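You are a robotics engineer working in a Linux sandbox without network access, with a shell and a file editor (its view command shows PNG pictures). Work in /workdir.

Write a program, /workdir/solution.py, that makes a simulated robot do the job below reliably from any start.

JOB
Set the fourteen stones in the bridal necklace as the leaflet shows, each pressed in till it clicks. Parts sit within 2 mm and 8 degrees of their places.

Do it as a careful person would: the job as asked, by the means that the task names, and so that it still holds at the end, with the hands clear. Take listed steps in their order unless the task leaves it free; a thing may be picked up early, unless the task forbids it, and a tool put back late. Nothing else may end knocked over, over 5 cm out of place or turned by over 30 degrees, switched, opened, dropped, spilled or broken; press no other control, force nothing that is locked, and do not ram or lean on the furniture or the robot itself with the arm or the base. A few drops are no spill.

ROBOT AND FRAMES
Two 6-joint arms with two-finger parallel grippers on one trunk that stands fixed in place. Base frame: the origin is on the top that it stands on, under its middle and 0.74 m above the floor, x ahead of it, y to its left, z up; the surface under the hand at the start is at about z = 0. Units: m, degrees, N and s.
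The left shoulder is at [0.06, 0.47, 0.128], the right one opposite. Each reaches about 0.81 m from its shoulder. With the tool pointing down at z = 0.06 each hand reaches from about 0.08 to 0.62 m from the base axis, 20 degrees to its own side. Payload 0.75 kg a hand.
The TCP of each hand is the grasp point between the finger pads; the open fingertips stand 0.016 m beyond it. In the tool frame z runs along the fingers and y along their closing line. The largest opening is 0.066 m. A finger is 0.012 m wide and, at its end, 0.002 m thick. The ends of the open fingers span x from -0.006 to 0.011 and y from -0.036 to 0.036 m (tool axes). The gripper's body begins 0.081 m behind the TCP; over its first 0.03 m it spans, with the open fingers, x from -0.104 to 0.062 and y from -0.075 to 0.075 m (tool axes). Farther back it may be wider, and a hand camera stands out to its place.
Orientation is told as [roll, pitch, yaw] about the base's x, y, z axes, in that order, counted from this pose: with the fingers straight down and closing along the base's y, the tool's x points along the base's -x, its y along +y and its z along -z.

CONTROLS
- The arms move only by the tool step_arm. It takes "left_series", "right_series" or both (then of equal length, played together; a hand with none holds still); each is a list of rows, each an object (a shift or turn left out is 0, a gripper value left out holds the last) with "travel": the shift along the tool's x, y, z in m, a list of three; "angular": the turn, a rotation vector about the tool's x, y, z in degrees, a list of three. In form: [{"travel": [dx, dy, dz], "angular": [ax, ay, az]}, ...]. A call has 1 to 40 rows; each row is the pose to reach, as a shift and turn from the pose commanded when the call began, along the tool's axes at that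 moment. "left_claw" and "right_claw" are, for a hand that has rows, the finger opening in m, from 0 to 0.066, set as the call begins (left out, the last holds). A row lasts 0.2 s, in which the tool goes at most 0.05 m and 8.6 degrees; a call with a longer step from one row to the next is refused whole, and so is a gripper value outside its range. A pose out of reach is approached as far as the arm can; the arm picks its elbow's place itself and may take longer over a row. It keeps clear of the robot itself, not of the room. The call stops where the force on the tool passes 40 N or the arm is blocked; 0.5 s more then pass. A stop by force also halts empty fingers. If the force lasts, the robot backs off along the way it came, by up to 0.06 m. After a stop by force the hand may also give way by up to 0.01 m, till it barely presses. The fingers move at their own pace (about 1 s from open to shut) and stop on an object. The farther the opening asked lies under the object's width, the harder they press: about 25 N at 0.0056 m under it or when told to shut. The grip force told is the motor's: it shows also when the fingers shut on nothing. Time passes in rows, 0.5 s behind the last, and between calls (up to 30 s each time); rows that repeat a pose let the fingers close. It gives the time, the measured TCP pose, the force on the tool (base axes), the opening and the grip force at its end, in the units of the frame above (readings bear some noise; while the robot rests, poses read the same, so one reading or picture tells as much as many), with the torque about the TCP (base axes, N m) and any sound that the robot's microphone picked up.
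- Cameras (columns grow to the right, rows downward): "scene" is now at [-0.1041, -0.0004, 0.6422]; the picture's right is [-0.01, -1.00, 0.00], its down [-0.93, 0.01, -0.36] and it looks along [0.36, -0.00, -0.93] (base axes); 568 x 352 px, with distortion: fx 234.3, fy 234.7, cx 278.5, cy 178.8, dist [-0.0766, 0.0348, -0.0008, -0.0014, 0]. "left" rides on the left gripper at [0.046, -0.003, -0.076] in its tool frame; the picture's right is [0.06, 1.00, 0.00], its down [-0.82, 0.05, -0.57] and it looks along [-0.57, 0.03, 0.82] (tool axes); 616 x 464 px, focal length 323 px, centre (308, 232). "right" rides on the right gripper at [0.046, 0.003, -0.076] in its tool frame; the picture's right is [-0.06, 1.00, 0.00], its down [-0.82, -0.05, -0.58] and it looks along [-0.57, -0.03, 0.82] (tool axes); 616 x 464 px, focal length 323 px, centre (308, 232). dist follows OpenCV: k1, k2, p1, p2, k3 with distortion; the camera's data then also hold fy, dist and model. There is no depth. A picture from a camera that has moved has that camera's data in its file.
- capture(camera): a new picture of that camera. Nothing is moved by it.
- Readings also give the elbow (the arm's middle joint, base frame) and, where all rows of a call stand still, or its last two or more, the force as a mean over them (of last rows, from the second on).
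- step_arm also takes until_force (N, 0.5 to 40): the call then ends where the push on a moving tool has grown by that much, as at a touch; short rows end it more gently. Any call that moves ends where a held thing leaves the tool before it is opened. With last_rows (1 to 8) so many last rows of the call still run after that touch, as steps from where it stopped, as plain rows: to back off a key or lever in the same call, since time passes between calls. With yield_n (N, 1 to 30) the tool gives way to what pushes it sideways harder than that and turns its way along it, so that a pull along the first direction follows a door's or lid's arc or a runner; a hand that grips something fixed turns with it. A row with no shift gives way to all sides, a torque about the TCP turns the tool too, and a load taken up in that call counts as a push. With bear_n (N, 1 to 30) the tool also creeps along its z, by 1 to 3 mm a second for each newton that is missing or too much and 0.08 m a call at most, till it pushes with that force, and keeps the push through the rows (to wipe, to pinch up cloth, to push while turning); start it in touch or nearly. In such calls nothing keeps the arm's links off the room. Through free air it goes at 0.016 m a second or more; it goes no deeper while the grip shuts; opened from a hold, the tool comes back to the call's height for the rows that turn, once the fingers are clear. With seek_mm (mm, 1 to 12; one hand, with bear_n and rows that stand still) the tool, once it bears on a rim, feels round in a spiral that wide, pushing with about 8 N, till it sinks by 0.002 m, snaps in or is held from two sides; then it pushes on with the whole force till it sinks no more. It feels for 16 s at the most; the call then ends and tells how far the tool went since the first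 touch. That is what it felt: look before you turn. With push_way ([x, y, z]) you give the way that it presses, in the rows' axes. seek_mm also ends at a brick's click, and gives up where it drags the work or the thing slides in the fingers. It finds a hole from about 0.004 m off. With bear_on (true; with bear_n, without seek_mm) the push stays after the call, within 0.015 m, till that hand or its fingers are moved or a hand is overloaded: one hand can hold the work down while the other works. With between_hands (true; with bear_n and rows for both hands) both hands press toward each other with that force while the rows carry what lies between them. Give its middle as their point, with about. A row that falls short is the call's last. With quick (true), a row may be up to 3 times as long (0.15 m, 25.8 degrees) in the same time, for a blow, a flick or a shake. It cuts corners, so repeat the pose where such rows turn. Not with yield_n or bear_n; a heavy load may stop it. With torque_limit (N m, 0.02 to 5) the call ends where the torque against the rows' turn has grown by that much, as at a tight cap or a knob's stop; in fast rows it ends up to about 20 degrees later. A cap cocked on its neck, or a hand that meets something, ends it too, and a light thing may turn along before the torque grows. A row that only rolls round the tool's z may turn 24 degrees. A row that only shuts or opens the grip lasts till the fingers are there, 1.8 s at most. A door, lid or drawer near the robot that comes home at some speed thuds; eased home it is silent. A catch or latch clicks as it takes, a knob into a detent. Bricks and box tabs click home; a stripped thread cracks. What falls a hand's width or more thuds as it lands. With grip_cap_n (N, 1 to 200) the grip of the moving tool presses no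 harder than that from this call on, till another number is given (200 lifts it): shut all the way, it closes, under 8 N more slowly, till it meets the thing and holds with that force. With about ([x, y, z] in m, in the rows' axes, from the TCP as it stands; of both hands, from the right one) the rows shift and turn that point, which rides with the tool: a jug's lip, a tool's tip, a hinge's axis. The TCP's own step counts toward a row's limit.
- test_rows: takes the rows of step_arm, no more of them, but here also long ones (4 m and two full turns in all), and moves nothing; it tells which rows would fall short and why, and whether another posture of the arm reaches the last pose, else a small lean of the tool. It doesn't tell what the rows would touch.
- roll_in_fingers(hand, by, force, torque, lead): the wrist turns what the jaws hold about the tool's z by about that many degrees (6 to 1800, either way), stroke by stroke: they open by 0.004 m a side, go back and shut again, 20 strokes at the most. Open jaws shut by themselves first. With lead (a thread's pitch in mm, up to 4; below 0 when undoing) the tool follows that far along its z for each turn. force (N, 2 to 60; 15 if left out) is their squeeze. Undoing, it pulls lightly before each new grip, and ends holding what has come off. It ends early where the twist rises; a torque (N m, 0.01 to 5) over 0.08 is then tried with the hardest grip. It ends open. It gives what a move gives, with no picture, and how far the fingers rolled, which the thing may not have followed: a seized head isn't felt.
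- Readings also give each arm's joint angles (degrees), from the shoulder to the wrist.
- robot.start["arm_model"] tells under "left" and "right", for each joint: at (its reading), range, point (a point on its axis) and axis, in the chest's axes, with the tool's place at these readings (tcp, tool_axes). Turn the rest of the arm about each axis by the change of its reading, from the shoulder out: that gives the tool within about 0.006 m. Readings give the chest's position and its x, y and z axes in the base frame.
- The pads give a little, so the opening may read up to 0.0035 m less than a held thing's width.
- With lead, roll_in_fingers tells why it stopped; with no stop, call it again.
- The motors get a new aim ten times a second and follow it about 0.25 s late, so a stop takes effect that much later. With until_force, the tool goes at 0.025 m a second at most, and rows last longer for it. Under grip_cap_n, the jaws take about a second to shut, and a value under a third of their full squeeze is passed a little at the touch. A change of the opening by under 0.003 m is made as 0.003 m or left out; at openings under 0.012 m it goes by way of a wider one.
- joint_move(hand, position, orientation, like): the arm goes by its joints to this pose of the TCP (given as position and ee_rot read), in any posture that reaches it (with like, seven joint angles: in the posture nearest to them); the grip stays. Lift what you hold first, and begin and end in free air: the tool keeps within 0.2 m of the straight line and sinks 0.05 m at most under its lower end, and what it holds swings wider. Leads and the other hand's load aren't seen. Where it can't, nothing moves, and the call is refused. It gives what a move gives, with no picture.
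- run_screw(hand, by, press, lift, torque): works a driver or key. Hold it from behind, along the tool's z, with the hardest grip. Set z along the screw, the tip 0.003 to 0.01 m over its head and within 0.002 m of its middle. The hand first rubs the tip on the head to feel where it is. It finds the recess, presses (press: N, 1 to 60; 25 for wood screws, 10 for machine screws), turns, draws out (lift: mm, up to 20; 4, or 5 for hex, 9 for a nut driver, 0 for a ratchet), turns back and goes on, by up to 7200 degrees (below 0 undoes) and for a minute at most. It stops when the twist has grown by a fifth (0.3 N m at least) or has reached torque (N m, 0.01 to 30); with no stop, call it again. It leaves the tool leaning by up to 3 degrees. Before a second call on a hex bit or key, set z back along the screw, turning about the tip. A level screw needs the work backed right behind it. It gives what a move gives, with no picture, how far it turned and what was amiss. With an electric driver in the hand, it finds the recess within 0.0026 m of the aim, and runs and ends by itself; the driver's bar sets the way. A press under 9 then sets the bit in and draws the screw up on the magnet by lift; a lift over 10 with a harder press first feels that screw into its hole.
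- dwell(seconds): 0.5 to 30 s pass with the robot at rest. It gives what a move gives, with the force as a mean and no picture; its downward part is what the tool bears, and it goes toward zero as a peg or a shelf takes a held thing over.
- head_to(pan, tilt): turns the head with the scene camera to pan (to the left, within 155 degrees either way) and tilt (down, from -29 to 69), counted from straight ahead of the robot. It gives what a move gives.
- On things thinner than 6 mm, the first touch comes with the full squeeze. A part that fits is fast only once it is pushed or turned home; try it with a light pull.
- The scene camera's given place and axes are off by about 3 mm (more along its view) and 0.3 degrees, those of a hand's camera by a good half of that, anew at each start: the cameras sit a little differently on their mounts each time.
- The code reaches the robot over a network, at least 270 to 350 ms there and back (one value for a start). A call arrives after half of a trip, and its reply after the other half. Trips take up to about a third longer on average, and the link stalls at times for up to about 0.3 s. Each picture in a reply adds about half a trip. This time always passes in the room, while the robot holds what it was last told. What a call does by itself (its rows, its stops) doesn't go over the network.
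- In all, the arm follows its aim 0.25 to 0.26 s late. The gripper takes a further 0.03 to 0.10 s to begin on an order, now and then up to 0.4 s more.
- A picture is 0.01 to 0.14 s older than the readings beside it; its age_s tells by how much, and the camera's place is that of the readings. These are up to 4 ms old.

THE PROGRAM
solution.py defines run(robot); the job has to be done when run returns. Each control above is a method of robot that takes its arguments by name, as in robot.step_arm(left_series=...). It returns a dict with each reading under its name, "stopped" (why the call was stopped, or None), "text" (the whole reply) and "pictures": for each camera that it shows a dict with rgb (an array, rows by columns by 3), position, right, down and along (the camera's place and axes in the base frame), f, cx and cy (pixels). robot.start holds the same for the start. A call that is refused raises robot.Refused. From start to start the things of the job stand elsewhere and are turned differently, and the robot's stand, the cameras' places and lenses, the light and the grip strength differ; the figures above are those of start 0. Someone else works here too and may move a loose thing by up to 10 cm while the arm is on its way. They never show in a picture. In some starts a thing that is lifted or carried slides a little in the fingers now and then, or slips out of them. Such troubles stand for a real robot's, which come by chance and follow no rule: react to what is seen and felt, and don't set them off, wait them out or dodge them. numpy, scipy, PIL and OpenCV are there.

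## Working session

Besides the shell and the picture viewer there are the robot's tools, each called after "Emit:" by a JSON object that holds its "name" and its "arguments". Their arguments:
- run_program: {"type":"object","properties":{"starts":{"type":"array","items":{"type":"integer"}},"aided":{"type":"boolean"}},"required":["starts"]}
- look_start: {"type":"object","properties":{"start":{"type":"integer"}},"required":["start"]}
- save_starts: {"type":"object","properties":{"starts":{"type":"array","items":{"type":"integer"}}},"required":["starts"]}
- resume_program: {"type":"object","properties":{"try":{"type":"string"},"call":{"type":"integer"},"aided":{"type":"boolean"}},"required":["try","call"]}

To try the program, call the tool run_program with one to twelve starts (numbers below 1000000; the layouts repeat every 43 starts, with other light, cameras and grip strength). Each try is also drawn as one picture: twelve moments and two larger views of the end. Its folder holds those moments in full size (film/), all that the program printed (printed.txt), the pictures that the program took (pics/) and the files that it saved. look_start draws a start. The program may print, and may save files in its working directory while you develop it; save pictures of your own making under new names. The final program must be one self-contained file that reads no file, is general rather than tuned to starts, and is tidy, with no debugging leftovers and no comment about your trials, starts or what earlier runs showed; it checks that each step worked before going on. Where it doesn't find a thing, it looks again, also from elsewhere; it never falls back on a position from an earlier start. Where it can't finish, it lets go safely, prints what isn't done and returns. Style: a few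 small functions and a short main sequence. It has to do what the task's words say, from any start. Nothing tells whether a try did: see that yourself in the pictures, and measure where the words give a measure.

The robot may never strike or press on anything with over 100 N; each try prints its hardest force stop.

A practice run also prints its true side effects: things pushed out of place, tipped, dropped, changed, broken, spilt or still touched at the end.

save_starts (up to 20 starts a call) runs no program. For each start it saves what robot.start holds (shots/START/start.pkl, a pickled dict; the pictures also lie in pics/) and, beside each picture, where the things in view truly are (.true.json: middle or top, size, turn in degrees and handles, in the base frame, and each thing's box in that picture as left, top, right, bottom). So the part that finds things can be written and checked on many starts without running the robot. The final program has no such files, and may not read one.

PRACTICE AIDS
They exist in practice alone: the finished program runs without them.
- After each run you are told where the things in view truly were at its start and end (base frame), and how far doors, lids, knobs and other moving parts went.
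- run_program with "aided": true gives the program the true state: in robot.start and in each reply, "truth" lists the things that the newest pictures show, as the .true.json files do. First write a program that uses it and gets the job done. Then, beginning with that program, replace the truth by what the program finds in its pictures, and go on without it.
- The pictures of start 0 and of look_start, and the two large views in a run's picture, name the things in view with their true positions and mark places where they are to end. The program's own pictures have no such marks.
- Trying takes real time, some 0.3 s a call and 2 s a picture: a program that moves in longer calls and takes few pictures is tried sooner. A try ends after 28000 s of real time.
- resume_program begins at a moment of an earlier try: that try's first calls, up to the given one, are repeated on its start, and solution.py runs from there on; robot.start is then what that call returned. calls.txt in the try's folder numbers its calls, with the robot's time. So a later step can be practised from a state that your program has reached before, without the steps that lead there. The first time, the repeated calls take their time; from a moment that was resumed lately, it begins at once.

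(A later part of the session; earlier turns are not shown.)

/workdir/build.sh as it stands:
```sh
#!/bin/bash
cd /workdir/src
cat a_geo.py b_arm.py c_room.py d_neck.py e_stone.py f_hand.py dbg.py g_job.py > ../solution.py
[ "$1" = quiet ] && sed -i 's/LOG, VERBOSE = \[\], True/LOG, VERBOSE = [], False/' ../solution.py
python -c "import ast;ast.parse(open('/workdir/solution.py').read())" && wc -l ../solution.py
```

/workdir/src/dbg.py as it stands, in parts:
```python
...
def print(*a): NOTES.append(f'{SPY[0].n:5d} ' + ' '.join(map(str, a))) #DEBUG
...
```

Emit:
{"name": "run_program", "arguments": {"starts": [168,200,201,202,203,204,205,206,207,208,209,210]}}

```text
start 168: the program ran to its end; ended at 1031 s after 755 calls; force stops 0; side effects: none; picture: runs/034_start168/film.png
truly, at the start (base frame, m): green square stone middle [0.279, -0.462, 0.006], turned -120.0 degrees; blue square stone middle [0.194, 0.325, 0.006], turned -22.0 degrees; blue square stone middle [0.408, 0.231, 0.006], turned -128.0 degrees; white pearl stone middle [0.225, -0.326, 0.012], turned -137.0 degrees; white pearl stone middle [0.396, -0.313, 0.006], turned -50.0 degrees; pink round stone middle [0.451, -0.202, 0.006], turned 172.0 degrees; pink round stone middle [0.258, -0.333, 0.012], turned -158.0 degrees; red oval stone middle [0.275, -0.258, 0.012], turned 86.0 degrees; red oval stone middle [0.191, -0.02, 0.006], turned -157.0 degrees; red oval stone middle [0.205, -0.176, 0.006], turned 64.0 degrees; green pear stone middle [0.422, -0.258, 0.006], turned -156.0 degrees; gold attar cap middle [0.36, 0.58, 0.017], turned 0.0 degrees; gold attar cap middle [0.305, 0.58, 0.017], turned 0.0 degrees; gold attar cap middle [0.36, 0.635, 0.017],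 turned 0.0 degrees; roller rack middle [0.24, 0.555, 0.008], turned -90.0 degrees; gold attar cap middle [0.305, 0.635, 0.017], turned 0.0 degrees
truly, at the end (base frame, m): green square stone middle [0.3, -0.031, 0.02], turned -90.0 degrees; blue square stone middle [0.328, 0.027, 0.02], turned -1.0 degrees; white pearl stone middle [0.308, 0.001, 0.02], turned 11.0 degrees; pink round stone middle [0.29, 0.036, 0.02], turned 169.0 degrees; pink round stone middle [0.291, -0.098, 0.02], turned -155.0 degrees; red oval stone middle [0.329, -0.128, 0.02], turned 89.0 degrees; red oval stone middle [0.328, 0.066, 0.02], turned -88.0 degrees; red oval stone middle [0.269, -0.055, 0.02], turned 90.0 degrees; red oval stone middle [0.269, -0.007, 0.02], turned -90.0 degrees; green pear stone middle [0.235, -0.031, 0.02], turned -92.0 degrees; roller ball middle [0.24, 0.495, 0.018], turned 0.0 degrees; bead mat middle [0.257, -0.318, 0.003], turned -92.0 degrees; roller ball middle [0.24, 0.535, 0.018], turned 0.0 degrees; gold attar cap middle [0.305, 0.58, 0.017], turned 0.0 degrees; gold attar cap middle [0.36, 0.58, 0.017], turned 0.0 degrees; roller rack middle [0.24, 0.555, 0.008], turned -90.0 degrees
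Trying again: the green square is not where it was.
Trying again: a finger came down on something.
All fourteen stones are set.

start 200: the program ran to its end; ended at 1152 s after 796 calls; force stops 0; side effects: none; picture: runs/034_start200/film.png
truly, at the start (base frame, m): green square stone middle [0.181, -0.353, 0.006], turned 69.0 degrees; blue square stone middle [0.165, 0.105, 0.006], turned -109.0 degrees; blue square stone middle [0.218, 0.35, 0.006], turned 32.0 degrees; white pearl stone middle [0.231, -0.361, 0.012], turned -138.0 degrees; white pearl stone middle [0.373, 0.289, 0.007], turned -176.0 degrees; white pearl stone middle [0.339, 0.174, 0.012], turned 123.0 degrees; pink round stone middle [0.424, -0.325, 0.006], turned 128.0 degrees; pink round stone middle [0.173, -0.311, 0.006], turned -114.0 degrees; red oval stone middle [0.117, 0.094, 0.006], turned 79.0 degrees; red oval stone middle [0.178, 0.209, 0.006], turned 69.0 degrees; red oval stone middle [0.374, -0.346, 0.012], turned 148.0 degrees; red oval stone middle [0.38, 0.316, 0.006], turned 102.0 degrees; green pear stone middle [0.438, -0.203, 0.006], turned -64.0 degrees; bead mat middle [0.293, -0.285, 0.003], turned -90.0 degrees; bridal necklace middle [0.323, -0.03, 0.015], turned -90.0 degrees; bead mat middle [0.302, 0.2, 0.003], turned -90.0 degrees
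truly, at the end (base frame, m): green square stone middle [0.3, -0.031, 0.02], turned 91.0 degrees; blue square stone middle [0.329, -0.088, 0.02], turned -90.0 degrees; blue square stone middle [0.328, 0.027, 0.02], turned 1.0 degrees; red oval stone middle [0.327, 0.066, 0.02], turned 94.0 degrees; red oval stone middle [0.329, -0.128, 0.02], turned 90.0 degrees; red oval stone middle [0.269, -0.007, 0.02], turned 96.0 degrees; red oval stone middle [0.269, -0.055, 0.02], turned 89.0 degrees; green pear stone middle [0.235, -0.031, 0.02], turned -94.0 degrees; roller ball middle [0.24, 0.495, 0.018], turned 0.0 degrees; roller ball middle [0.24, 0.535, 0.018], turned 0.0 degrees; bead mat middle [0.293, -0.285, 0.003], turned -90.0 degrees; gold attar cap middle [0.305, 0.58, 0.017], turned 0.0 degrees; roller rack middle [0.24, 0.555, 0.008], turned -90.0 degrees; gold attar cap middle [0.36, 0.58, 0.017], turned 0.0 degrees; roller ball middle [0.24, 0.575, 0.018], turned 0.0 degrees; roller ball middle [0.24, 0.615, 0.018], turned 0.0 degrees
All fourteen stones are set.

start 201: the program ran to its end; ended at 964 s after 686 calls; force stops 0; side effects: none; picture: runs/034_start201/film.png
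truly, at the start (base frame, m): green square stone middle [0.132, -0.191, 0.006], turned -66.0 degrees; blue square stone middle [0.382, 0.345, 0.012], turned -133.0 degrees; blue square stone middle [0.296, 0.329, 0.012], turned 10.0 degrees; white pearl stone middle [0.359, -0.275, 0.012], turned -151.0 degrees; white pearl stone middle [0.222, -0.203, 0.012], turned 135.0 degrees; white pearl stone middle [0.05, 0.223, 0.006], turned 41.0 degrees; pink round stone middle [0.416, -0.231, 0.006], turned -176.0 degrees; pink round stone middle [0.239, -0.16, 0.006], turned -83.0 degrees; red oval stone middle [0.421, -0.277, 0.006], turned 110.0 degrees; red oval stone middle [0.12, 0.072, 0.006], turned 109.0 degrees; red oval stone middle [0.117, -0.275, 0.006], turned -24.0 degrees; red oval stone middle [0.15, 0.18, 0.006], turned -126.0 degrees; green pear stone middle [0.108, -0.044, 0.006], turned -73.0 degrees; bridal necklace middle [0.323, 0.02, 0.015], turned -90.0 degrees; bead mat middle [0.291, -0.272, 0.003], turned -83.0 degrees; leaflet middle [0.566, 0.037, 0.133], turned -86.0 degrees
truly, at the end (base frame, m): green square stone middle [0.3, 0.02, 0.02], turned -90.0 degrees; blue square stone middle [0.328, -0.038, 0.02], turned -180.0 degrees; blue square stone middle [0.328, 0.077, 0.02], turned 0.0 degrees; white pearl stone middle [0.307, 0.052, 0.02], turned 47.0 degrees; pink round stone middle [0.29, -0.047, 0.02], turned -82.0 degrees; red oval stone middle [0.269, -0.004, 0.02], turned 89.0 degrees; red oval stone middle [0.327, 0.117, 0.02], turned 95.0 degrees; red oval stone middle [0.328, -0.077, 0.02], turned -90.0 degrees; red oval stone middle [0.269, 0.044, 0.02], turned -88.0 degrees; green pear stone middle [0.235, 0.02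, 0.02], turned -91.0 degrees; bead mat middle [0.334, 0.279, 0.003], turned -71.0 degrees; bead mat middle [0.291, -0.272, 0.003], turned -83.0 degrees; roller ball middle [0.24, 0.585, 0.018], turned 0.0 degrees; roller rack middle [0.24, 0.605, 0.008], turned -90.0 degrees; gold attar cap middle [0.305, 0.63, 0.017], turned 0.0 degrees; gold attar cap middle [0.36, 0.63, 0.017], turned 0.0 degrees
All fourteen stones are set.

start 202: the program ran to its end; ended at 1454 s after 964 calls; force stops 0; side effects: none; picture: runs/034_start202/film.png
truly, at the start (base frame, m): green square stone middle [0.183, -0.4, 0.007], turned -79.0 degrees; blue square stone middle [0.118, 0.218, 0.006], turned 20.0 degrees; blue square stone middle [0.146, 0.038, 0.006], turned 1.0 degrees; white pearl stone middle [0.25, -0.194, 0.006], turned -124.0 degrees; white pearl stone middle [0.354, -0.356, 0.006], turned -163.0 degrees; white pearl stone middle [0.1, 0.048, 0.006], turned -103.0 degrees; white pearl stone middle [0.178, 0.195, 0.006], turned 24.0 degrees; pink round stone middle [0.14, -0.349, 0.009], turned -103.0 degrees; pink round stone middle [0.199, -0.452, 0.006], turned -173.0 degrees; red oval stone middle [0.145, -0.046, 0.006], turned -25.0 degrees; red oval stone middle [0.06, 0.095, 0.006], turned -136.0 degrees; red oval stone middle [0.414, -0.382, 0.006], turned -94.0 degrees; red oval stone middle [0.414, 0.192, 0.006], turned -16.0 degrees; green pear stone middle [0.363, -0.427, 0.006], turned 13.0 degrees; bridal necklace middle [0.323, -0.03, 0.015], turned -90.0 degrees; bead mat middle [0.293, 0.225, 0.003], turned -90.0 degrees
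truly, at the end (base frame, m): green square stone middle [0.3, -0.03, 0.02], turned 180.0 degrees; blue square stone middle [0.328, -0.088, 0.02], turned -1.0 degrees; blue square stone middle [0.328, 0.027, 0.02], turned 1.0 degrees; white pearl stone middle [0.358, -0.102, 0.02], turned -123.0 degrees; white pearl stone middle [0.307, -0.062, 0.02], turned -158.0 degrees; white pearl stone middle [0.358, 0.041, 0.02], turned -109.0 degrees; white pearl stone middle [0.307, 0.002, 0.02], turned 26.0 degrees; pink round stone middle [0.29, 0.037, 0.02], turned -83.0 degrees; pink round stone middle [0.29, -0.098, 0.02], turned -171.0 degrees; red oval stone middle [0.328, -0.127, 0.02], turned -94.0 degrees; red oval stone middle [0.328, 0.067, 0.02], turned -89.0 degrees; red oval stone middle [0.269, -0.054, 0.02], turned -88.0 degrees; red oval stone middle [0.269, -0.006, 0.02], turned -88.0 degrees; green pear stone middle [0.235, -0.03, 0.02], turned -92.0 degrees; roller ball middle [0.24, 0.495, 0.018], turned 0.0 degrees; roller ball middle [0.24, 0.535, 0.018], turned 0.0 degrees
Trying again: the blue square is not where it was.
Trying again: the fingers missed the pink round.
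Trying again: the right arm was stopped.
Trying again: the right arm was stopped.
All fourteen stones are set.

start 203: the program ran to its end; ended at 1231 s after 833 calls; force stops 0; side effects: none; picture: runs/034_start203/film.png
truly, at the start (base frame, m): green square stone middle [0.432, -0.145, 0.006], turned -109.0 degrees; blue square stone middle [0.17, 0.38, 0.012], turned -145.0 degrees; blue square stone middle [0.313, 0.369, 0.012], turned 88.0 degrees; white pearl stone middle [0.152, -0.15, 0.006], turned -43.0 degrees; white pearl stone middle [0.382, -0.153, 0.007], turned -37.0 degrees; white pearl stone middle [0.218, 0.253, 0.012], turned -166.0 degrees; white pearl stone middle [0.37, 0.197, 0.006], turned 136.0 degrees; pink round stone middle [0.199, -0.292, 0.006], turned 101.0 degrees; pink round stone middle [0.07, -0.16, 0.006], turned 103.0 degrees; red oval stone middle [0.314, -0.126, 0.008], turned -48.0 degrees; red oval stone middle [0.381, 0.262, 0.007], turned -70.0 degrees; red oval stone middle [0.388, -0.275, 0.012], turned -45.0 degrees; red oval stone middle [0.466, 0.222, 0.006], turned -48.0 degrees; green pear stone middle [0.178, 0.011, 0.006], turned 94.0 degrees; bridal necklace middle [0.323, 0.02, 0.015], turned -90.0 degrees; bead mat middle [0.326, -0.257, 0.003], turned -79.0 degrees
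truly, at the end (base frame, m): green square stone middle [0.3, 0.021, 0.02], turned -91.0 degrees; blue square stone middle [0.327, -0.037, 0.02], turned -90.0 degrees; blue square stone middle [0.328, 0.078, 0.02], turned 89.0 degrees; white pearl stone middle [0.308, 0.053, 0.02], turned -171.0 degrees; white pearl stone middle [0.307, -0.011, 0.02], turned 128.0 degrees; pink round stone middle [0.29, 0.088, 0.02], turned 101.0 degrees; pink round stone middle [0.289, -0.047, 0.02], turned 100.0 degrees; red oval stone middle [0.268, -0.003, 0.02], turned -86.0 degrees; red oval stone middle [0.329, 0.117, 0.02], turned -89.0 degrees; red oval stone middle [0.327, -0.077, 0.02], turned -90.0 degrees; red oval stone middle [0.269, 0.045, 0.02], turned -89.0 degrees; green pear stone middle [0.235, 0.021, 0.02], turned -89.0 degrees; bead mat middle [0.256, 0.315, 0.003], turned -84.0 degrees; roller ball middle [0.24, 0.545, 0.018], turned 0.0 degrees; bead mat middle [0.326, -0.257, 0.003], turned -79.0 degrees; roller ball middle [0.24, 0.585, 0.018], turned 0.0 degrees
All fourteen stones are set.

start 204: the program ran to its end; ended at 1478 s after 966 calls; force stops 0; side effects: none; picture: runs/034_start204/film.png
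truly, at the start (base frame, m): green square stone middle [0.424, -0.201, 0.006], turned -156.0 degrees; blue square stone middle [0.357, 0.362, 0.006], turned 33.0 degrees; blue square stone middle [0.42, 0.184, 0.006], turned -174.0 degrees; white pearl stone middle [0.353, -0.356, 0.007], turned 8.0 degrees; white pearl stone middle [0.438, -0.251, 0.006], turned 123.0 degrees; white pearl stone middle [0.058, 0.169, 0.006], turned -21.0 degrees; pink round stone middle [0.091, -0.315, 0.006], turned -2.0 degrees; pink round stone middle [0.08, -0.26, 0.006], turned 90.0 degrees; red oval stone middle [0.263, -0.183, 0.007], turned 96.0 degrees; red oval stone middle [0.173, 0.05, 0.006], turned 104.0 degrees; red oval stone middle [0.283, -0.409, 0.006], turned 30.0 degrees; red oval stone middle [0.224, 0.266, 0.012], turned 77.0 degrees; green pear stone middle [0.33, -0.185, 0.011], turned -44.0 degrees; bridal necklace middle [0.323, -0.03, 0.015], turned -90.0 degrees; bead mat middle [0.287, -0.277, 0.003], turned -79.0 degrees; bead mat middle [0.293, 0.225, 0.003], turned -90.0 degrees
truly, at the end (base frame, m): green square stone middle [0.301, -0.03, 0.02], turned -180.0 degrees; blue square stone middle [0.329, -0.088, 0.02], turned 0.0 degrees; blue square stone middle [0.328, 0.027, 0.02], turned -179.0 degrees; white pearl stone middle [0.308, 0.002, 0.02], turned -24.0 degrees; pink round stone middle [0.291, -0.098, 0.02], turned 81.0 degrees; red oval stone middle [0.27, -0.055, 0.02], turned 91.0 degrees; red oval stone middle [0.269, -0.007, 0.02], turned 91.0 degrees; red oval stone middle [0.329, -0.127, 0.02], turned 86.0 degrees; red oval stone middle [0.328, 0.067, 0.02], turned 91.0 degrees; green pear stone middle [0.236, -0.031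, 0.02], turned -91.0 degrees; roller ball middle [0.24, 0.495, 0.018], turned 0.0 degrees; roller ball middle [0.24, 0.535, 0.018], turned 0.0 degrees; bead mat middle [0.287, -0.279, 0.003], turned -79.0 degrees; gold attar cap middle [0.305, 0.58, 0.017], turned 0.0 degrees; roller rack middle [0.24, 0.555, 0.008], turned -90.0 degrees; gold attar cap middle [0.36, 0.58, 0.017], turned 0.0 degrees
All fourteen stones are set.

start 205: the program ran to its end; ended at 1490 s after 932 calls; force stops 0; side effects: none; picture: runs/034_start205/film.png
truly, at the start (base frame, m): green square stone middle [0.403, -0.238, 0.006], turned -42.0 degrees; blue square stone middle [0.359, 0.269, 0.006], turned 72.0 degrees; blue square stone middle [0.23, 0.418, 0.006], turned -159.0 degrees; white pearl stone middle [0.222, -0.252, 0.012], turned -4.0 degrees; white pearl stone middle [0.235, -0.308, 0.012], turned -103.0 degrees; white pearl stone middle [0.149, 0.176, 0.006], turned -56.0 degrees; white pearl stone middle [0.462, 0.265, 0.006], turned 51.0 degrees; pink round stone middle [0.254, -0.263, 0.012], turned 148.0 degrees; pink round stone middle [0.044, -0.15, 0.006], turned -151.0 degrees; red oval stone middle [0.063, -0.054, 0.006], turned 136.0 degrees; red oval stone middle [0.131, 0.074, 0.006], turned 7.0 degrees; red oval stone middle [0.386, -0.134, 0.006], turned 21.0 degrees; red oval stone middle [0.069, 0.274, 0.006], turned 131.0 degrees; green pear stone middle [0.258, -0.128, 0.006], turned -52.0 degrees; bridal necklace middle [0.273, 0.02, 0.015], turned -90.0 degrees; bead mat middle [0.243, 0.275, 0.003], turned -90.0 degrees
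truly, at the end (base frame, m): green square stone middle [0.14, -0.114, 0.018], turned 10.0 degrees; blue square stone middle [0.156, -0.052, 0.024], turned 101.0 degrees; blue square stone middle [0.178, -0.165, 0.018], turned -169.0 degrees; white pearl stone middle [0.21, -0.173, 0.021], turned 8.0 degrees; white pearl stone middle [0.153, -0.144, 0.017], turned -93.0 degrees; white pearl stone middle [0.183, -0.033, 0.028], turned -44.0 degrees; white pearl stone middle [0.141, -0.081, 0.02], turned 62.0 degrees; pink round stone middle [0.142, -0.182, 0.013], turned 166.0 degrees; pink round stone middle [0.117, -0.05, 0.02], turned -154.0 degrees; red oval stone middle [0.063, -0.054, 0.006], turned 136.0 degrees; red oval stone middle [0.131, 0.074, 0.006], turned 7.0 degrees; red oval stone middle [0.386, -0.134, 0.006], turned 21.0 degrees; red oval stone middle [0.069, 0.274, 0.006], turned 131.0 degrees; green pear stone middle [0.261, -0.142, 0.006], turned -20.0 degrees; bead mat middle [0.238, -0.288, 0.003], turned -83.0 degrees; bead mat middle [0.243, 0.275, 0.003], turned -90.0 degrees
Trying again: the blue square is not where it was.
Trying again: the pearl or its seat is not to be seen.
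Trying again: the left arm was stopped.
Not set: pearl, green pear, red oval, red oval, red oval, red oval

start 206: the program ran to its end; ended at 1029 s after 734 calls; force stops 0; side effects: none; picture: runs/034_start206/film.png
truly, at the start (base frame, m): green square stone middle [0.096, -0.338, 0.006], turned 77.0 degrees; blue square stone middle [0.149, -0.107, 0.006], turned 84.0 degrees; blue square stone middle [0.157, 0.07, 0.006], turned 65.0 degrees; white pearl stone middle [0.25, -0.312, 0.012], turned -119.0 degrees; white pearl stone middle [0.452, -0.375, 0.006], turned -162.0 degrees; white pearl stone middle [0.416, 0.133, 0.006], turned -147.0 degrees; white pearl stone middle [0.237, 0.096, 0.012], turned 175.0 degrees; pink round stone middle [0.416, -0.245, 0.006], turned 126.0 degrees; pink round stone middle [0.045, -0.284, 0.006], turned -131.0 degrees; red oval stone middle [0.143, 0.001, 0.006], turned -104.0 degrees; red oval stone middle [0.353, 0.083, 0.007], turned 155.0 degrees; red oval stone middle [0.412, -0.41, 0.006], turned -74.0 degrees; red oval stone middle [0.225, 0.169, 0.012], turned -141.0 degrees; green pear stone middle [0.47, -0.318, 0.006], turned -99.0 degrees; bridal necklace middle [0.323, -0.08, 0.015], turned -90.0 degrees; bead mat middle [0.293, 0.168, 0.003], turned -85.0 degrees
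truly, at the end (base frame, m): green square stone middle [0.301, -0.08, 0.02], turned 90.0 degrees; blue square stone middle [0.329, -0.023, 0.02], turned 90.0 degrees; blue square stone middle [0.328, -0.138, 0.02], turned 89.0 degrees; white pearl stone middle [0.358, -0.152, 0.02], turned -121.0 degrees; white pearl stone middle [0.308, -0.112, 0.02], turned -158.0 degrees; white pearl stone middle [0.359, -0.009, 0.02], turned -149.0 degrees; white pearl stone middle [0.308, -0.048, 0.02], turned 174.0 degrees; pink round stone middle [0.291, -0.013, 0.02], turned 128.0 degrees; pink round stone middle [0.29, -0.147, 0.02], turned -132.0 degrees; red oval stone middle [0.327, -0.178, 0.02], turned -90.0 degrees; red oval stone middle [0.27, -0.056, 0.02], turned -90.0 degrees; red oval stone middle [0.269, -0.104, 0.02], turned -92.0 degrees; red oval stone middle [0.33, 0.016, 0.02], turned -89.0 degrees; green pear stone middle [0.236, -0.08, 0.02], turned -92.0 degrees; roller ball middle [0.24, 0.445, 0.018], turned 0.0 degrees; bead mat middle [0.293, -0.335, 0.003], turned -90.0 degrees
All fourteen stones are set.

start 207: the program ran to its end; ended at 1033 s after 726 calls; force stops 0; side effects: none; picture: runs/034_start207/film.png
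truly, at the start (base frame, m): green square stone middle [0.313, -0.364, 0.012], turned 62.0 degrees; blue square stone middle [0.274, 0.354, 0.006], turned -154.0 degrees; blue square stone middle [0.238, 0.343, 0.006], turned 89.0 degrees; white pearl stone middle [0.123, 0.316, 0.006], turned 137.0 degrees; white pearl stone middle [0.358, 0.272, 0.012], turned -157.0 degrees; pink round stone middle [0.376, -0.185, 0.006], turned -85.0 degrees; red oval stone middle [0.251, -0.201, 0.006], turned 3.0 degrees; red oval stone middle [0.454, 0.183, 0.006], turned -121.0 degrees; red oval stone middle [0.234, -0.426, 0.006], turned -124.0 degrees; red oval stone middle [0.141, 0.015, 0.006], turned 81.0 degrees; green pear stone middle [0.403, -0.376, 0.006], turned -124.0 degrees; bridal necklace middle [0.323, -0.03, 0.015], turned -90.0 degrees; leaflet middle [0.607, 0.032, 0.133], turned -90.0 degrees; bead mat middle [0.293, 0.225, 0.003], turned -90.0 degrees; bead mat middle [0.263, -0.325, 0.003], turned -93.0 degrees
truly, at the end (base frame, m): green square stone middle [0.3, -0.03, 0.02], turned 90.0 degrees; red oval stone middle [0.328, -0.127, 0.02], turned 88.0 degrees; red oval stone middle [0.269, -0.054, 0.02], turned -88.0 degrees; red oval stone middle [0.269, -0.006, 0.02], turned 94.0 degrees; green pear stone middle [0.235, -0.03, 0.02], turned -89.0 degrees; bead mat middle [0.263, -0.325, 0.003], turned -93.0 degrees; roller ball middle [0.24, 0.535, 0.018], turned 0.0 degrees; gold attar cap middle [0.305, 0.58, 0.017], turned 0.0 degrees; roller rack middle [0.24, 0.555, 0.008], turned -90.0 degrees; gold attar cap middle [0.36, 0.58, 0.017], turned 0.0 degrees; bead mat middle [0.293, 0.225, 0.003], turned -90.0 degrees; roller ball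 middle [0.24, 0.615, 0.018], turned 0.0 degrees; gold attar cap middle [0.305, 0.635, 0.017], turned 0.0 degrees; gold attar cap middle [0.36, 0.635, 0.017], turned 0.0 degrees; glass bangle pack middle [0.65, 0.39, 0.055], turned -60.0 degrees; eid gift carton middle [0.664, -0.49, 0.1], turned 93.0 degrees
All fourteen stones are set.

start 208: the program ran to its end; ended at 1785 s after 1237 calls; force stops 0; side effects: none; picture: runs/034_start208/film.png
truly, at the start (base frame, m): green square stone middle [0.433, -0.139, 0.006], turned -178.0 degrees; blue square stone middle [0.145, 0.306, 0.006], turned 50.0 degrees; blue square stone middle [0.113, 0.099, 0.006], turned 166.0 degrees; white pearl stone middle [0.391, -0.22, 0.006], turned -94.0 degrees; white pearl stone middle [0.263, -0.255, 0.012], turned -163.0 degrees; white pearl stone middle [0.245, 0.21, 0.012], turned 58.0 degrees; white pearl stone middle [0.403, 0.364, 0.006], turned -58.0 degrees; pink round stone middle [0.455, -0.208, 0.006], turned 113.0 degrees; pink round stone middle [0.177, -0.246, 0.012], turned 176.0 degrees; red oval stone middle [0.394, -0.292, 0.006], turned -147.0 degrees; red oval stone middle [0.435, 0.279, 0.006], turned 25.0 degrees; red oval stone middle [0.216, -0.228, 0.012], turned -149.0 degrees; red oval stone middle [0.438, 0.169, 0.006], turned -178.0 degrees; green pear stone middle [0.149, -0.003, 0.006], turned -154.0 degrees; bridal necklace middle [0.323, 0.02, 0.015], turned -90.0 degrees; bead mat middle [0.249, -0.245, 0.003], turned -60.0 degrees
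truly, at the end (base frame, m): green square stone middle [0.299, -0.005, 0.02], turned -153.0 degrees; blue square stone middle [0.35, -0.044, 0.02], turned 27.0 degrees; blue square stone middle [0.298, 0.059, 0.02], turned -152.0 degrees; white pearl stone middle [0.176, 0.019, 0.006], turned 6.0 degrees; pink round stone middle [0.387, -0.18, 0.006], turned 112.0 degrees; red oval stone middle [0.394, -0.292, 0.006], turned -147.0 degrees; red oval stone middle [0.435, 0.279, 0.006], turned 25.0 degrees; red oval stone middle [0.217, -0.228, 0.012], turned -149.0 degrees; red oval stone middle [0.438, 0.169, 0.006], turned -178.0 degrees; green pear stone middle [0.149, -0.003, 0.006], turned -154.0 degrees; bead mat middle [0.293, 0.275, 0.003], turned -90.0 degrees; roller ball middle [0.24, 0.545, 0.018], turned 0.0 degrees; bead mat middle [0.249, -0.245, 0.003], turned -60.0 degrees; roller ball middle [0.24, 0.585, 0.018], turned 0.0 degrees; roller rack middle [0.24, 0.605, 0.008], turned -90.0 degrees; gold attar cap middle [0.305, 0.63, 0.017], turned 0.0 degrees
Trying again: the pearl did not click.
Trying again: the pearl or its seat is not to be seen.
Trying again: the pearl or its seat is not to be seen.
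Trying again: the pearl or its seat is not to be seen.
Trying again: the pearl or its seat is not to be seen.
Trying again: the pearl or its seat is not to be seen.
Trying again: the pearl or its seat is not to be seen.
Trying again: the pearl or its seat is not to be seen.
Trying again: the pearl or its seat is not to be seen.
Trying again: no ground was felt.
Trying again: the pearl or its seat is not to be seen.
Trying again: the pearl or its seat is not to be seen.
Trying again: the pearl or its seat is not to be seen.
Trying again: the pearl or its seat is not to be seen.
Trying again: the pearl or its seat is not to be seen.
Trying again: the pearl or its seat is not to be seen.
Trying again: the pearl or its seat is not to be seen.
Trying again: the pearl or its seat is not to be seen.
Trying again: the pearl or its seat is not to be seen.
Trying again: the pearl or its seat is not to be seen.
Trying again: the pearl or its seat is not to be seen.
Trying again: the pearl or its seat is not to be seen.
Trying again: the pearl or its seat is not to be seen.
Trying again: the pearl or its seat is not to be seen.
Trying again: the pearl or its seat is not to be seen.
Trying again: the pearl or its seat is not to be seen.
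Trying again: the pearl or its seat is not to be seen.
Not set: pink round, pearl, pearl, pearl, green pear, red oval, red oval, red oval, red oval

start 209: the program ran to its end; ended at 1059 s after 721 calls; force stops 0; side effects: none; picture: runs/034_start209/film.png
truly, at the start (base frame, m): green square stone middle [0.069, -0.15, 0.006], turned 130.0 degrees; blue square stone middle [0.1, -0.042, 0.006], turned -27.0 degrees; blue square stone middle [0.353, 0.179, 0.006], turned -117.0 degrees; white pearl stone middle [0.413, -0.427, 0.006], turned -8.0 degrees; white pearl stone middle [0.359, -0.303, 0.007], turned 91.0 degrees; white pearl stone middle [0.138, -0.115, 0.006], turned -122.0 degrees; white pearl stone middle [0.083, 0.132, 0.007], turned -6.0 degrees; pink round stone middle [0.303, -0.374, 0.012], turned 51.0 degrees; pink round stone middle [0.214, -0.392, 0.012], turned -15.0 degrees; red oval stone middle [0.1, -0.313, 0.006], turned 39.0 degrees; red oval stone middle [0.147, 0.15, 0.012], turned -6.0 degrees; red oval stone middle [0.276, -0.275, 0.012], turned -132.0 degrees; red oval stone middle [0.206, 0.36, 0.006], turned -31.0 degrees; green pear stone middle [0.378, -0.282, 0.006], turned 132.0 degrees; bridal necklace middle [0.273, -0.08, 0.015], turned -90.0 degrees; leaflet middle [0.552, -0.016, 0.133], turned -94.0 degrees
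truly, at the end (base frame, m): green square stone middle [0.25, -0.08, 0.02], turned 90.0 degrees; blue square stone middle [0.278, -0.138, 0.02], turned 0.0 degrees; blue square stone middle [0.278, -0.023, 0.02], turned -90.0 degrees; white pearl stone middle [0.257, -0.048, 0.02], turned -9.0 degrees; white pearl stone middle [0.257, -0.112, 0.02], turned 40.0 degrees; pink round stone middle [0.24, -0.013, 0.02], turned 49.0 degrees; pink round stone middle [0.24, -0.147, 0.02], turned -20.0 degrees; red oval stone middle [0.219, -0.104, 0.02], turned 92.0 degrees; red oval stone middle [0.278, 0.017, 0.02], turned -89.0 degrees; red oval stone middle [0.278, -0.177, 0.02], turned -94.0 degrees; red oval stone middle [0.219, -0.056, 0.02], turned -87.0 degrees; green pear stone middle [0.185, -0.08, 0.02], turned -90.0 degrees; roller ball middle [0.19, 0.445, 0.018], turned 0.0 degrees; gold attar cap middle [0.31, 0.53, 0.017], turned 0.0 degrees; gold attar cap middle [0.255, 0.53, 0.017], turned 0.0 degrees; roller ball middle [0.19, 0.485, 0.018], turned 0.0 degrees
All fourteen stones are set.

start 210: the program ran to its end; ended at 1106 s after 740 calls; force stops 0; side effects: none; picture: runs/034_start210/film.png
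truly, at the start (base frame, m): green square stone middle [0.12, -0.041, 0.006], turned -40.0 degrees; blue square stone middle [0.405, 0.23, 0.012], turned 141.0 degrees; blue square stone middle [0.323, 0.326, 0.012], turned -56.0 degrees; white pearl stone middle [0.342, -0.191, 0.006], turned -107.0 degrees; white pearl stone middle [0.114, -0.321, 0.006], turned -7.0 degrees; white pearl stone middle [0.185, 0.3, 0.006], turned -102.0 degrees; pink round stone middle [0.4, -0.386, 0.006], turned 166.0 degrees; red oval stone middle [0.407, -0.273, 0.006], turned 18.0 degrees; red oval stone middle [0.087, 0.184, 0.006], turned 73.0 degrees; red oval stone middle [0.42, -0.186, 0.006], turned 128.0 degrees; red oval stone middle [0.316, 0.183, 0.012], turned 102.0 degrees; green pear stone middle [0.442, -0.366, 0.006], turned 157.0 degrees; bridal necklace middle [0.323, -0.03, 0.015], turned -90.0 degrees; bead mat middle [0.293, -0.285, 0.003], turned -90.0 degrees; bead mat middle [0.368, 0.257, 0.003], turned -89.0 degrees; leaflet middle [0.571, 0.025, 0.133], turned -92.0 degrees
truly, at the end (base frame, m): green square stone middle [0.3, -0.03, 0.02], turned 1.0 degrees; blue square stone middle [0.328, 0.027, 0.02], turned -179.0 degrees; blue square stone middle [0.329, -0.088, 0.02], turned -89.0 degrees; red oval stone middle [0.329, -0.127, 0.02], turned 89.0 degrees; red oval stone middle [0.269, -0.055, 0.02], turned 91.0 degrees; red oval stone middle [0.327, 0.067, 0.02], turned 91.0 degrees; red oval stone middle [0.269, -0.007, 0.02], turned 92.0 degrees; green pear stone middle [0.235, -0.031, 0.02], turned -90.0 degrees; roller ball middle [0.24, 0.495, 0.018], turned 0.0 degrees; roller ball middle [0.24, 0.535, 0.018], turned 0.0 degrees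; bead mat middle [0.293, -0.285, 0.003], turned -90.0 degrees; gold attar cap middle [0.305, 0.58, 0.017], turned 0.0 degrees; roller rack middle [0.24, 0.555, 0.008], turned -90.0 degrees; roller ball middle [0.24, 0.575, 0.018], turned 0.0 degrees; bead mat middle [0.368, 0.257, 0.003], turned -89.0 degrees; gold attar cap middle [0.36, 0.58, 0.017], turned 0.0 degrees
All fourteen stones are set.
```

View /workdir/runs/034_start205/film.png

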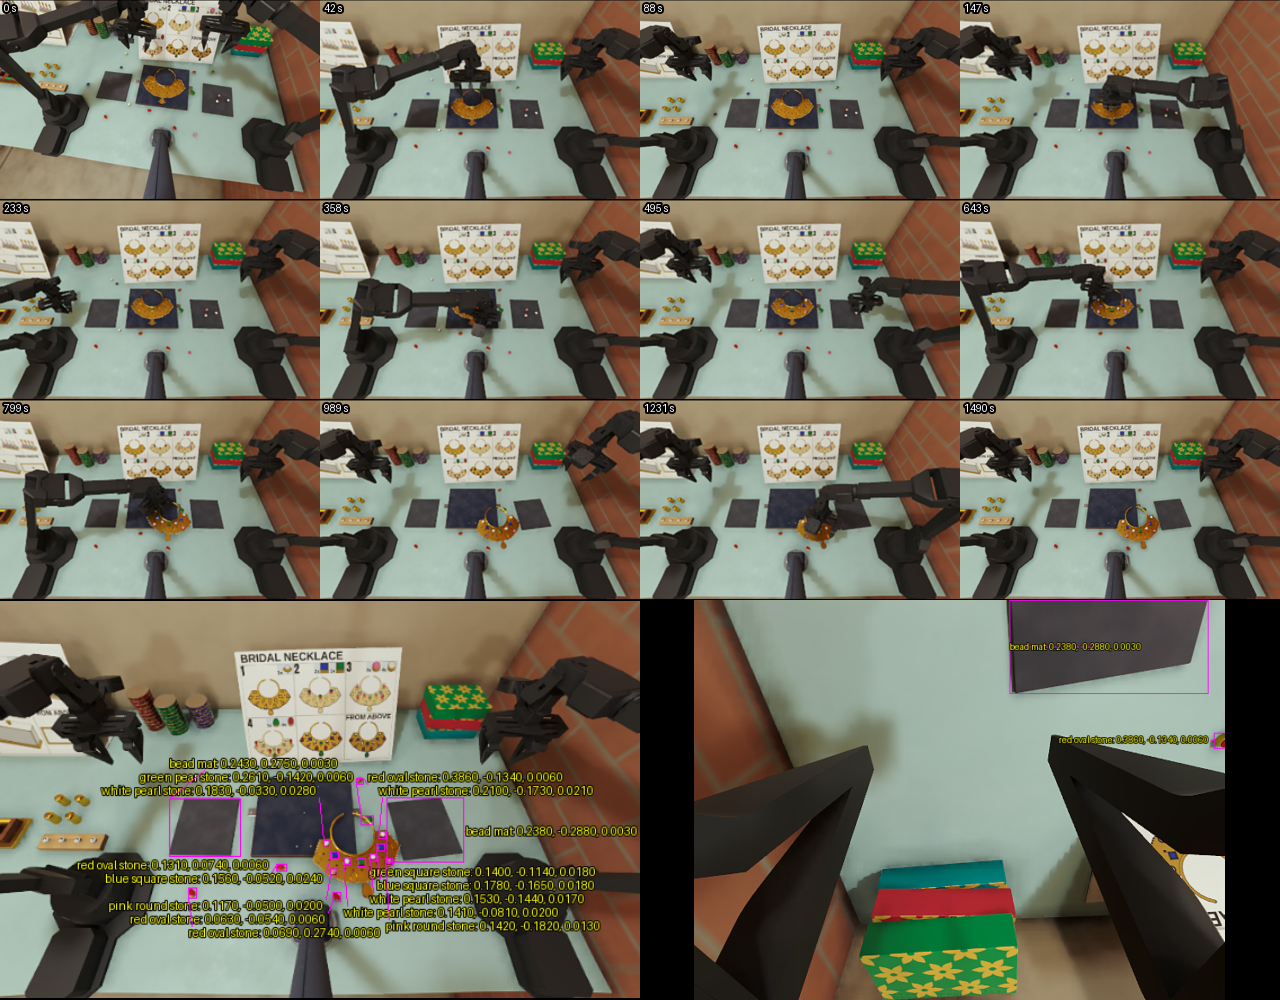

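```bash
cd /workdir; ./build.sh; tail -3 runs/034_start205/calls.txt; ls runs/034_start205/pics | grep png | tr '\n' ' ' | cut -c1-2500; cat runs/034_start205/pics/100_*.json 2>/dev/null | head -3
```

```text
1226 ../solution.py
930 1487.7 s step_arm
931 1488.0 s test_rows
932 1489.7 s step_arm
000_left.png 000_right.png 000_scene.png 007_scene.png 008_left.png 011_left.png 015_left.png 019_left.png 022_left.png 029_left.png 033_left.png 036_left.png 040_right.png 044_right.png 047_right.png 051_right.png 054_right.png 061_right.png 065_right.png 069_right.png 074_scene.png 077_right.png 081_right.png 085_right.png 089_right.png 092_right.png 098_right.png 102_right.png 111_right.png 114_right.png 117_right.png 125_right.png 129_right.png 134_left.png 138_left.png 141_left.png 145_left.png 148_left.png 151_left.png 155_left.png 160_left.png 164_left.png 170_left.png 176_left.png 179_left.png 185_left.png 190_left.png 210_right.png 216_right.png 220_right.png 229_right.png 233_right.png 236_right.png 245_left.png 253_left.png 257_left.png 277_left.png 282_left.png 286_left.png 294_left.png 309_right.png 315_right.png 319_right.png 327_right.png 332_right.png 334_right.png 344_right.png 354_right.png 359_right.png 363_right.png 372_right.png 375_right.png 377_right.png 385_right.png 391_right.png 395_right.png 403_right.png 406_right.png 408_right.png 417_right.png 422_right.png 426_right.png 446_left.png 451_left.png 454_left.png 463_left.png 473_left.png 478_left.png 483_left.png 491_left.png 496_left.png 499_left.png 501_left.png 509_left.png 514_left.png 518_left.png 527_left.png 533_left.png 536_left.png 550_left.png 553_left.png 559_left.png 564_left.png 569_left.png 572_left.png 578_right.png 583_left.png 588_left.png 593_left.png 598_left.png 603_left.png 616_right.png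 621_left.png 627_left.png 632_left.png 637_left.png 640_left.png 657_left.png 662_left.png 665_left.png 670_left.png 673_left.png 678_right.png 681_right.png 687_right.png 690_right.png 695_right.png 698_right.png 701_right.png 704_right.png 707_right.png 711_right.png 714_right.png 717_right.png 722_left.png 729_left.png 732_left.png 740_left.png 743_left.png 746_left.png 751_right.png 756_right.png 759_right.png 764_right.png 772_right.png 777_right.png 780_right.png 783_right.png 790_right.png 793_right.png 801_right.png 808_left.png 811_left.png 814_left.png 817_left.png 820_left.png 823_left.png 828_right.png 834_right.png 841_left.png 844_left.png 847_left.png 852_left.png 857_left.png 862_left.png 865_left.png 869_left.png 872_left.png 875_left.png 878_left.png 881_left.png 884_left.png 889_right.png 892_right.png 895_right.png 898_right.png 901_right.png 904_right.png 907_right.png 912_left.png 918_left.png 923_left.png 928_left.png 931_left.png 934_left.png 937_left.
```

```bash
cd /workdir && cat > pv.py <<'E'
import sys,glob,cv2,numpy as np,os
def files(run): return sorted(glob.glob(f'/workdir/runs/{run}/pics/*.png'),key=lambda p:int(os.path.basename(p).split('_')[0]))
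ims=[]
for a in sys.argv[2:]:
    run,r=a.split(':');lo,hi=map(int,r.split('-'))
    for f in files(run):
        n=int(os.path.basename(f).split('_')[0])
        if lo<=n<=hi and 'scene' not in f:
            im=cv2.imread(f)
            im=cv2.resize(im[70:270,188:428],(264,220),interpolation=cv2.INTER_CUBIC) if sys.argv[1]=='z' else cv2.resize(im,(212,160),interpolation=cv2.INTER_AREA)
            cv2.putText(im,os.path.basename(f)[:-4],(2,12),0,.45,(255,255,0),1);ims.append(im)
k=5 if sys.argv[1]=='z' else 6
ims+=[ims[0]*0]*(-len(ims)%k)
cv2.imwrite('/workdir/pics/m.png',np.vstack([np.hstack(ims[i:i+k]) for i in range(0,len(ims),k)]))
E
python pv.py z 034_start205:485-560; awk '$1>=518 && $1<=550' runs/034_start205/calls.txt | tr '\n' ';'
```

```text
518 740.1 s capture;519 741.0 s test_rows;520 745.6 s step_arm;521 746.0 s capture;522 746.9 s test_rows;523 751.5 s step_arm;524 751.9 s test_rows;525 756.8 s step_arm;526 757.1 s capture;527 758.7 s test_rows;528 764.7 s step_arm;529 765.1 s test_rows;530 768.7 s step_arm;531 769.1 s capture;532 770.0 s test_rows;533 775.4 s step_arm;534 775.7 s test_rows;535 777.6 s step_arm;536 777.9 s capture;537 778.8 s test_rows;538 784.0 s step_arm;539 784.3 s test_rows;540 789.0 s step_arm;541 789.3 s capture;542 790.3 s test_rows;543 792.8 s step_arm;544 793.1 s test_rows;545 795.6 s step_arm;546 795.9 s capture;547 798.6 s step_arm;548 799.6 s step_arm;549 800.6 s step_arm;550 800.9 s capture;
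```

View /workdir/pics/m.png

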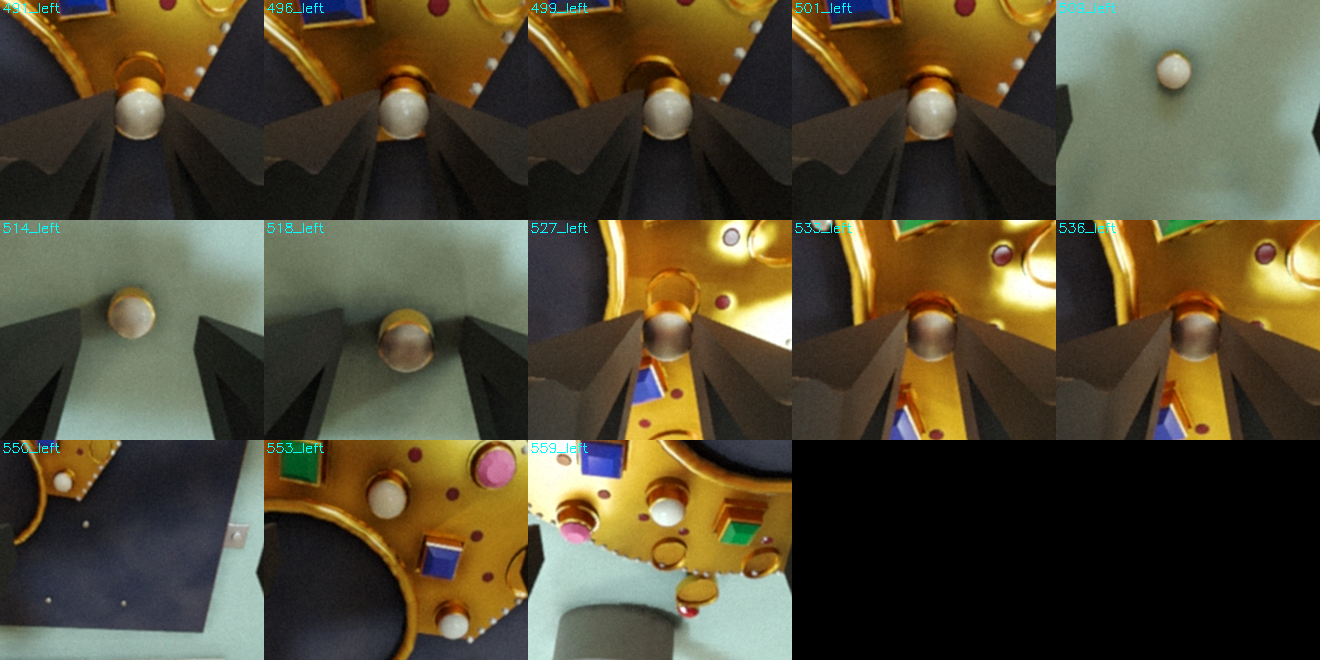

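Emit:
{"name": "run_program", "arguments": {"starts": [205,208,202], "aided": true}}

```text
start 205: the program ran to its end; ended at 987 s after 682 calls; force stops 0; side effects: none; picture: runs/035_start205/film.png
truly, at the start (base frame, m): green square stone middle [0.403, -0.238, 0.006], turned -42.0 degrees; blue square stone middle [0.359, 0.269, 0.006], turned 72.0 degrees; blue square stone middle [0.23, 0.418, 0.006], turned -159.0 degrees; white pearl stone middle [0.222, -0.252, 0.012], turned -4.0 degrees; white pearl stone middle [0.235, -0.308, 0.012], turned -103.0 degrees; white pearl stone middle [0.149, 0.176, 0.006], turned -56.0 degrees; white pearl stone middle [0.462, 0.265, 0.006], turned 51.0 degrees; pink round stone middle [0.254, -0.263, 0.012], turned 148.0 degrees; pink round stone middle [0.044, -0.15, 0.006], turned -151.0 degrees; red oval stone middle [0.063, -0.054, 0.006], turned 136.0 degrees; red oval stone middle [0.131, 0.074, 0.006], turned 7.0 degrees; red oval stone middle [0.386, -0.134, 0.006], turned 21.0 degrees; red oval stone middle [0.069, 0.274, 0.006], turned 131.0 degrees; green pear stone middle [0.258, -0.128, 0.006], turned -52.0 degrees; bridal necklace middle [0.273, 0.02, 0.015], turned -90.0 degrees; bead mat middle [0.243, 0.275, 0.003], turned -90.0 degrees
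truly, at the end (base frame, m): green square stone middle [0.25, 0.02, 0.02], turned 0.0 degrees; blue square stone middle [0.278, 0.078, 0.02], turned 90.0 degrees; blue square stone middle [0.278, -0.037, 0.02], turned 179.0 degrees; white pearl stone middle [0.307, -0.051, 0.02], turned -3.0 degrees; white pearl stone middle [0.257, -0.012, 0.02], turned -101.0 degrees; white pearl stone middle [0.308, 0.091, 0.02], turned -53.0 degrees; white pearl stone middle [0.257, 0.052, 0.02], turned 55.0 degrees; pink round stone middle [0.239, -0.047, 0.02], turned 156.0 degrees; pink round stone middle [0.24, 0.088, 0.02], turned -157.0 degrees; red oval stone middle [0.218, -0.004, 0.02], turned 91.0 degrees; red oval stone middle [0.219, 0.045, 0.02], turned 90.0 degrees; red oval stone middle [0.277, -0.077, 0.02], turned 87.0 degrees; red oval stone middle [0.278, 0.117, 0.02], turned 92.0 degrees; green pear stone middle [0.185, 0.021, 0.02], turned -91.0 degrees; bead mat middle [0.243, 0.275, 0.003], turned -90.0 degrees; roller ball middle [0.19, 0.545, 0.018], turned 0.0 degrees
  682 All fourteen stones are set. | 1 setbacks 0 slips 2 presses 0 pops

start 208: the program ran to its end; ended at 918 s after 632 calls; force stops 0; side effects: none; picture: runs/035_start208/film.png
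truly, at the start (base frame, m): green square stone middle [0.433, -0.139, 0.006], turned -178.0 degrees; blue square stone middle [0.145, 0.306, 0.006], turned 50.0 degrees; blue square stone middle [0.113, 0.099, 0.006], turned 166.0 degrees; white pearl stone middle [0.391, -0.22, 0.006], turned -94.0 degrees; white pearl stone middle [0.263, -0.255, 0.012], turned -163.0 degrees; white pearl stone middle [0.245, 0.21, 0.012], turned 58.0 degrees; white pearl stone middle [0.403, 0.364, 0.006], turned -58.0 degrees; pink round stone middle [0.455, -0.208, 0.006], turned 113.0 degrees; pink round stone middle [0.177, -0.246, 0.012], turned 176.0 degrees; red oval stone middle [0.394, -0.292, 0.006], turned -147.0 degrees; red oval stone middle [0.435, 0.279, 0.006], turned 25.0 degrees; red oval stone middle [0.216, -0.228, 0.012], turned -149.0 degrees; red oval stone middle [0.438, 0.169, 0.006], turned -178.0 degrees; green pear stone middle [0.149, -0.003, 0.006], turned -154.0 degrees; bridal necklace middle [0.323, 0.02, 0.015], turned -90.0 degrees; bead mat middle [0.249, -0.245, 0.003], turned -60.0 degrees
truly, at the end (base frame, m): green square stone middle [0.3, 0.019, 0.02], turned -180.0 degrees; blue square stone middle [0.329, -0.038, 0.02], turned 90.0 degrees; blue square stone middle [0.328, 0.077, 0.02], turned -180.0 degrees; white pearl stone middle [0.308, 0.051, 0.02], turned -58.0 degrees; pink round stone middle [0.29, 0.087, 0.02], turned 106.0 degrees; pink round stone middle [0.291, -0.048, 0.02], turned 180.0 degrees; red oval stone middle [0.269, -0.005, 0.02], turned -89.0 degrees; red oval stone middle [0.328, 0.116, 0.02], turned 92.0 degrees; red oval stone middle [0.329, -0.078, 0.02], turned -90.0 degrees; red oval stone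 middle [0.269, 0.043, 0.02], turned -87.0 degrees; green pear stone middle [0.235, 0.019, 0.02], turned -90.0 degrees; bead mat middle [0.293, 0.275, 0.003], turned -90.0 degrees; roller ball middle [0.24, 0.545, 0.018], turned 0.0 degrees; bead mat middle [0.249, -0.245, 0.003], turned -60.0 degrees; roller ball middle [0.24, 0.585, 0.018], turned 0.0 degrees; roller rack middle [0.24, 0.605, 0.008], turned -90.0 degrees
  632 All fourteen stones are set. | 0 setbacks 0 slips 1 presses 0 pops

start 202: the program ran to its end; ended at 1473 s after 948 calls; force stops 0; side effects: none; picture: runs/035_start202/film.png
truly, at the start (base frame, m): green square stone middle [0.183, -0.4, 0.007], turned -79.0 degrees; blue square stone middle [0.118, 0.218, 0.006], turned 20.0 degrees; blue square stone middle [0.146, 0.038, 0.006], turned 1.0 degrees; white pearl stone middle [0.25, -0.194, 0.006], turned -124.0 degrees; white pearl stone middle [0.354, -0.356, 0.006], turned -163.0 degrees; white pearl stone middle [0.1, 0.048, 0.006], turned -103.0 degrees; white pearl stone middle [0.178, 0.195, 0.006], turned 24.0 degrees; pink round stone middle [0.14, -0.349, 0.009], turned -103.0 degrees; pink round stone middle [0.199, -0.452, 0.006], turned -173.0 degrees; red oval stone middle [0.145, -0.046, 0.006], turned -25.0 degrees; red oval stone middle [0.06, 0.095, 0.006], turned -136.0 degrees; red oval stone middle [0.414, -0.382, 0.006], turned -94.0 degrees; red oval stone middle [0.414, 0.192, 0.006], turned -16.0 degrees; green pear stone middle [0.363, -0.427, 0.006], turned 13.0 degrees; bridal necklace middle [0.323, -0.03, 0.015], turned -90.0 degrees; bead mat middle [0.293, 0.225, 0.003], turned -90.0 degrees
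truly, at the end (base frame, m): green square stone middle [0.301, -0.03, 0.02], turned 0.0 degrees; blue square stone middle [0.329, -0.088, 0.02], turned 0.0 degrees; blue square stone middle [0.329, 0.027, 0.02], turned 0.0 degrees; white pearl stone middle [0.358, -0.102, 0.02], turned -125.0 degrees; white pearl stone middle [0.308, -0.062, 0.02], turned -164.0 degrees; white pearl stone middle [0.359, 0.041, 0.02], turned -99.0 degrees; white pearl stone middle [0.308, 0.002, 0.02], turned 18.0 degrees; pink round stone middle [0.29, -0.097, 0.02], turned -113.0 degrees; pink round stone middle [0.291, 0.037, 0.02], turned -165.0 degrees; red oval stone middle [0.328, -0.127, 0.02], turned -97.0 degrees; red oval stone middle [0.329, 0.067, 0.02], turned -88.0 degrees; red oval stone middle [0.269, -0.054, 0.02], turned -88.0 degrees; red oval stone middle [0.27, -0.006, 0.02], turned -86.0 degrees; green pear stone middle [0.236, -0.03, 0.02], turned -91.0 degrees; roller ball middle [0.24, 0.495, 0.018], turned 0.0 degrees; bead mat middle [0.234, -0.315, 0.003], turned -95.0 degrees
  948 All fourteen stones are set. | 2 setbacks 0 slips 1 presses 1 pops
```

```bash
cd /workdir && python - <<'E'
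import glob,os
fs=sorted(glob.glob('/workdir/runs/034_start208/pics/*.png'),key=lambda p:int(os.path.basename(p).split('_')[0]))
print(' '.join(os.path.basename(f)[:-8] for f in fs if 230<int(os.path.basename(f).split('_')[0])<480))
E
python pv.py z 034_start208:330-450
```

```text
232_r 235_r 244_r 247_r 249_r 257_r 262_r 266_r 275_r 279_r 282_r 284_r 292_r 297_r 301_r 304_r 309_r 313_r 322_r 326_r 329_r 331_r 339_r 344_r 348_r 357_r 361_r 364_r 367_r 370_r 373_r 375_r 377_r 379_r 389_r 393_r 398_ 403_ 407_ 416_ 429_ 432_ 438_ 441_ 449_ 463_ 466_ 471_ 474_
```

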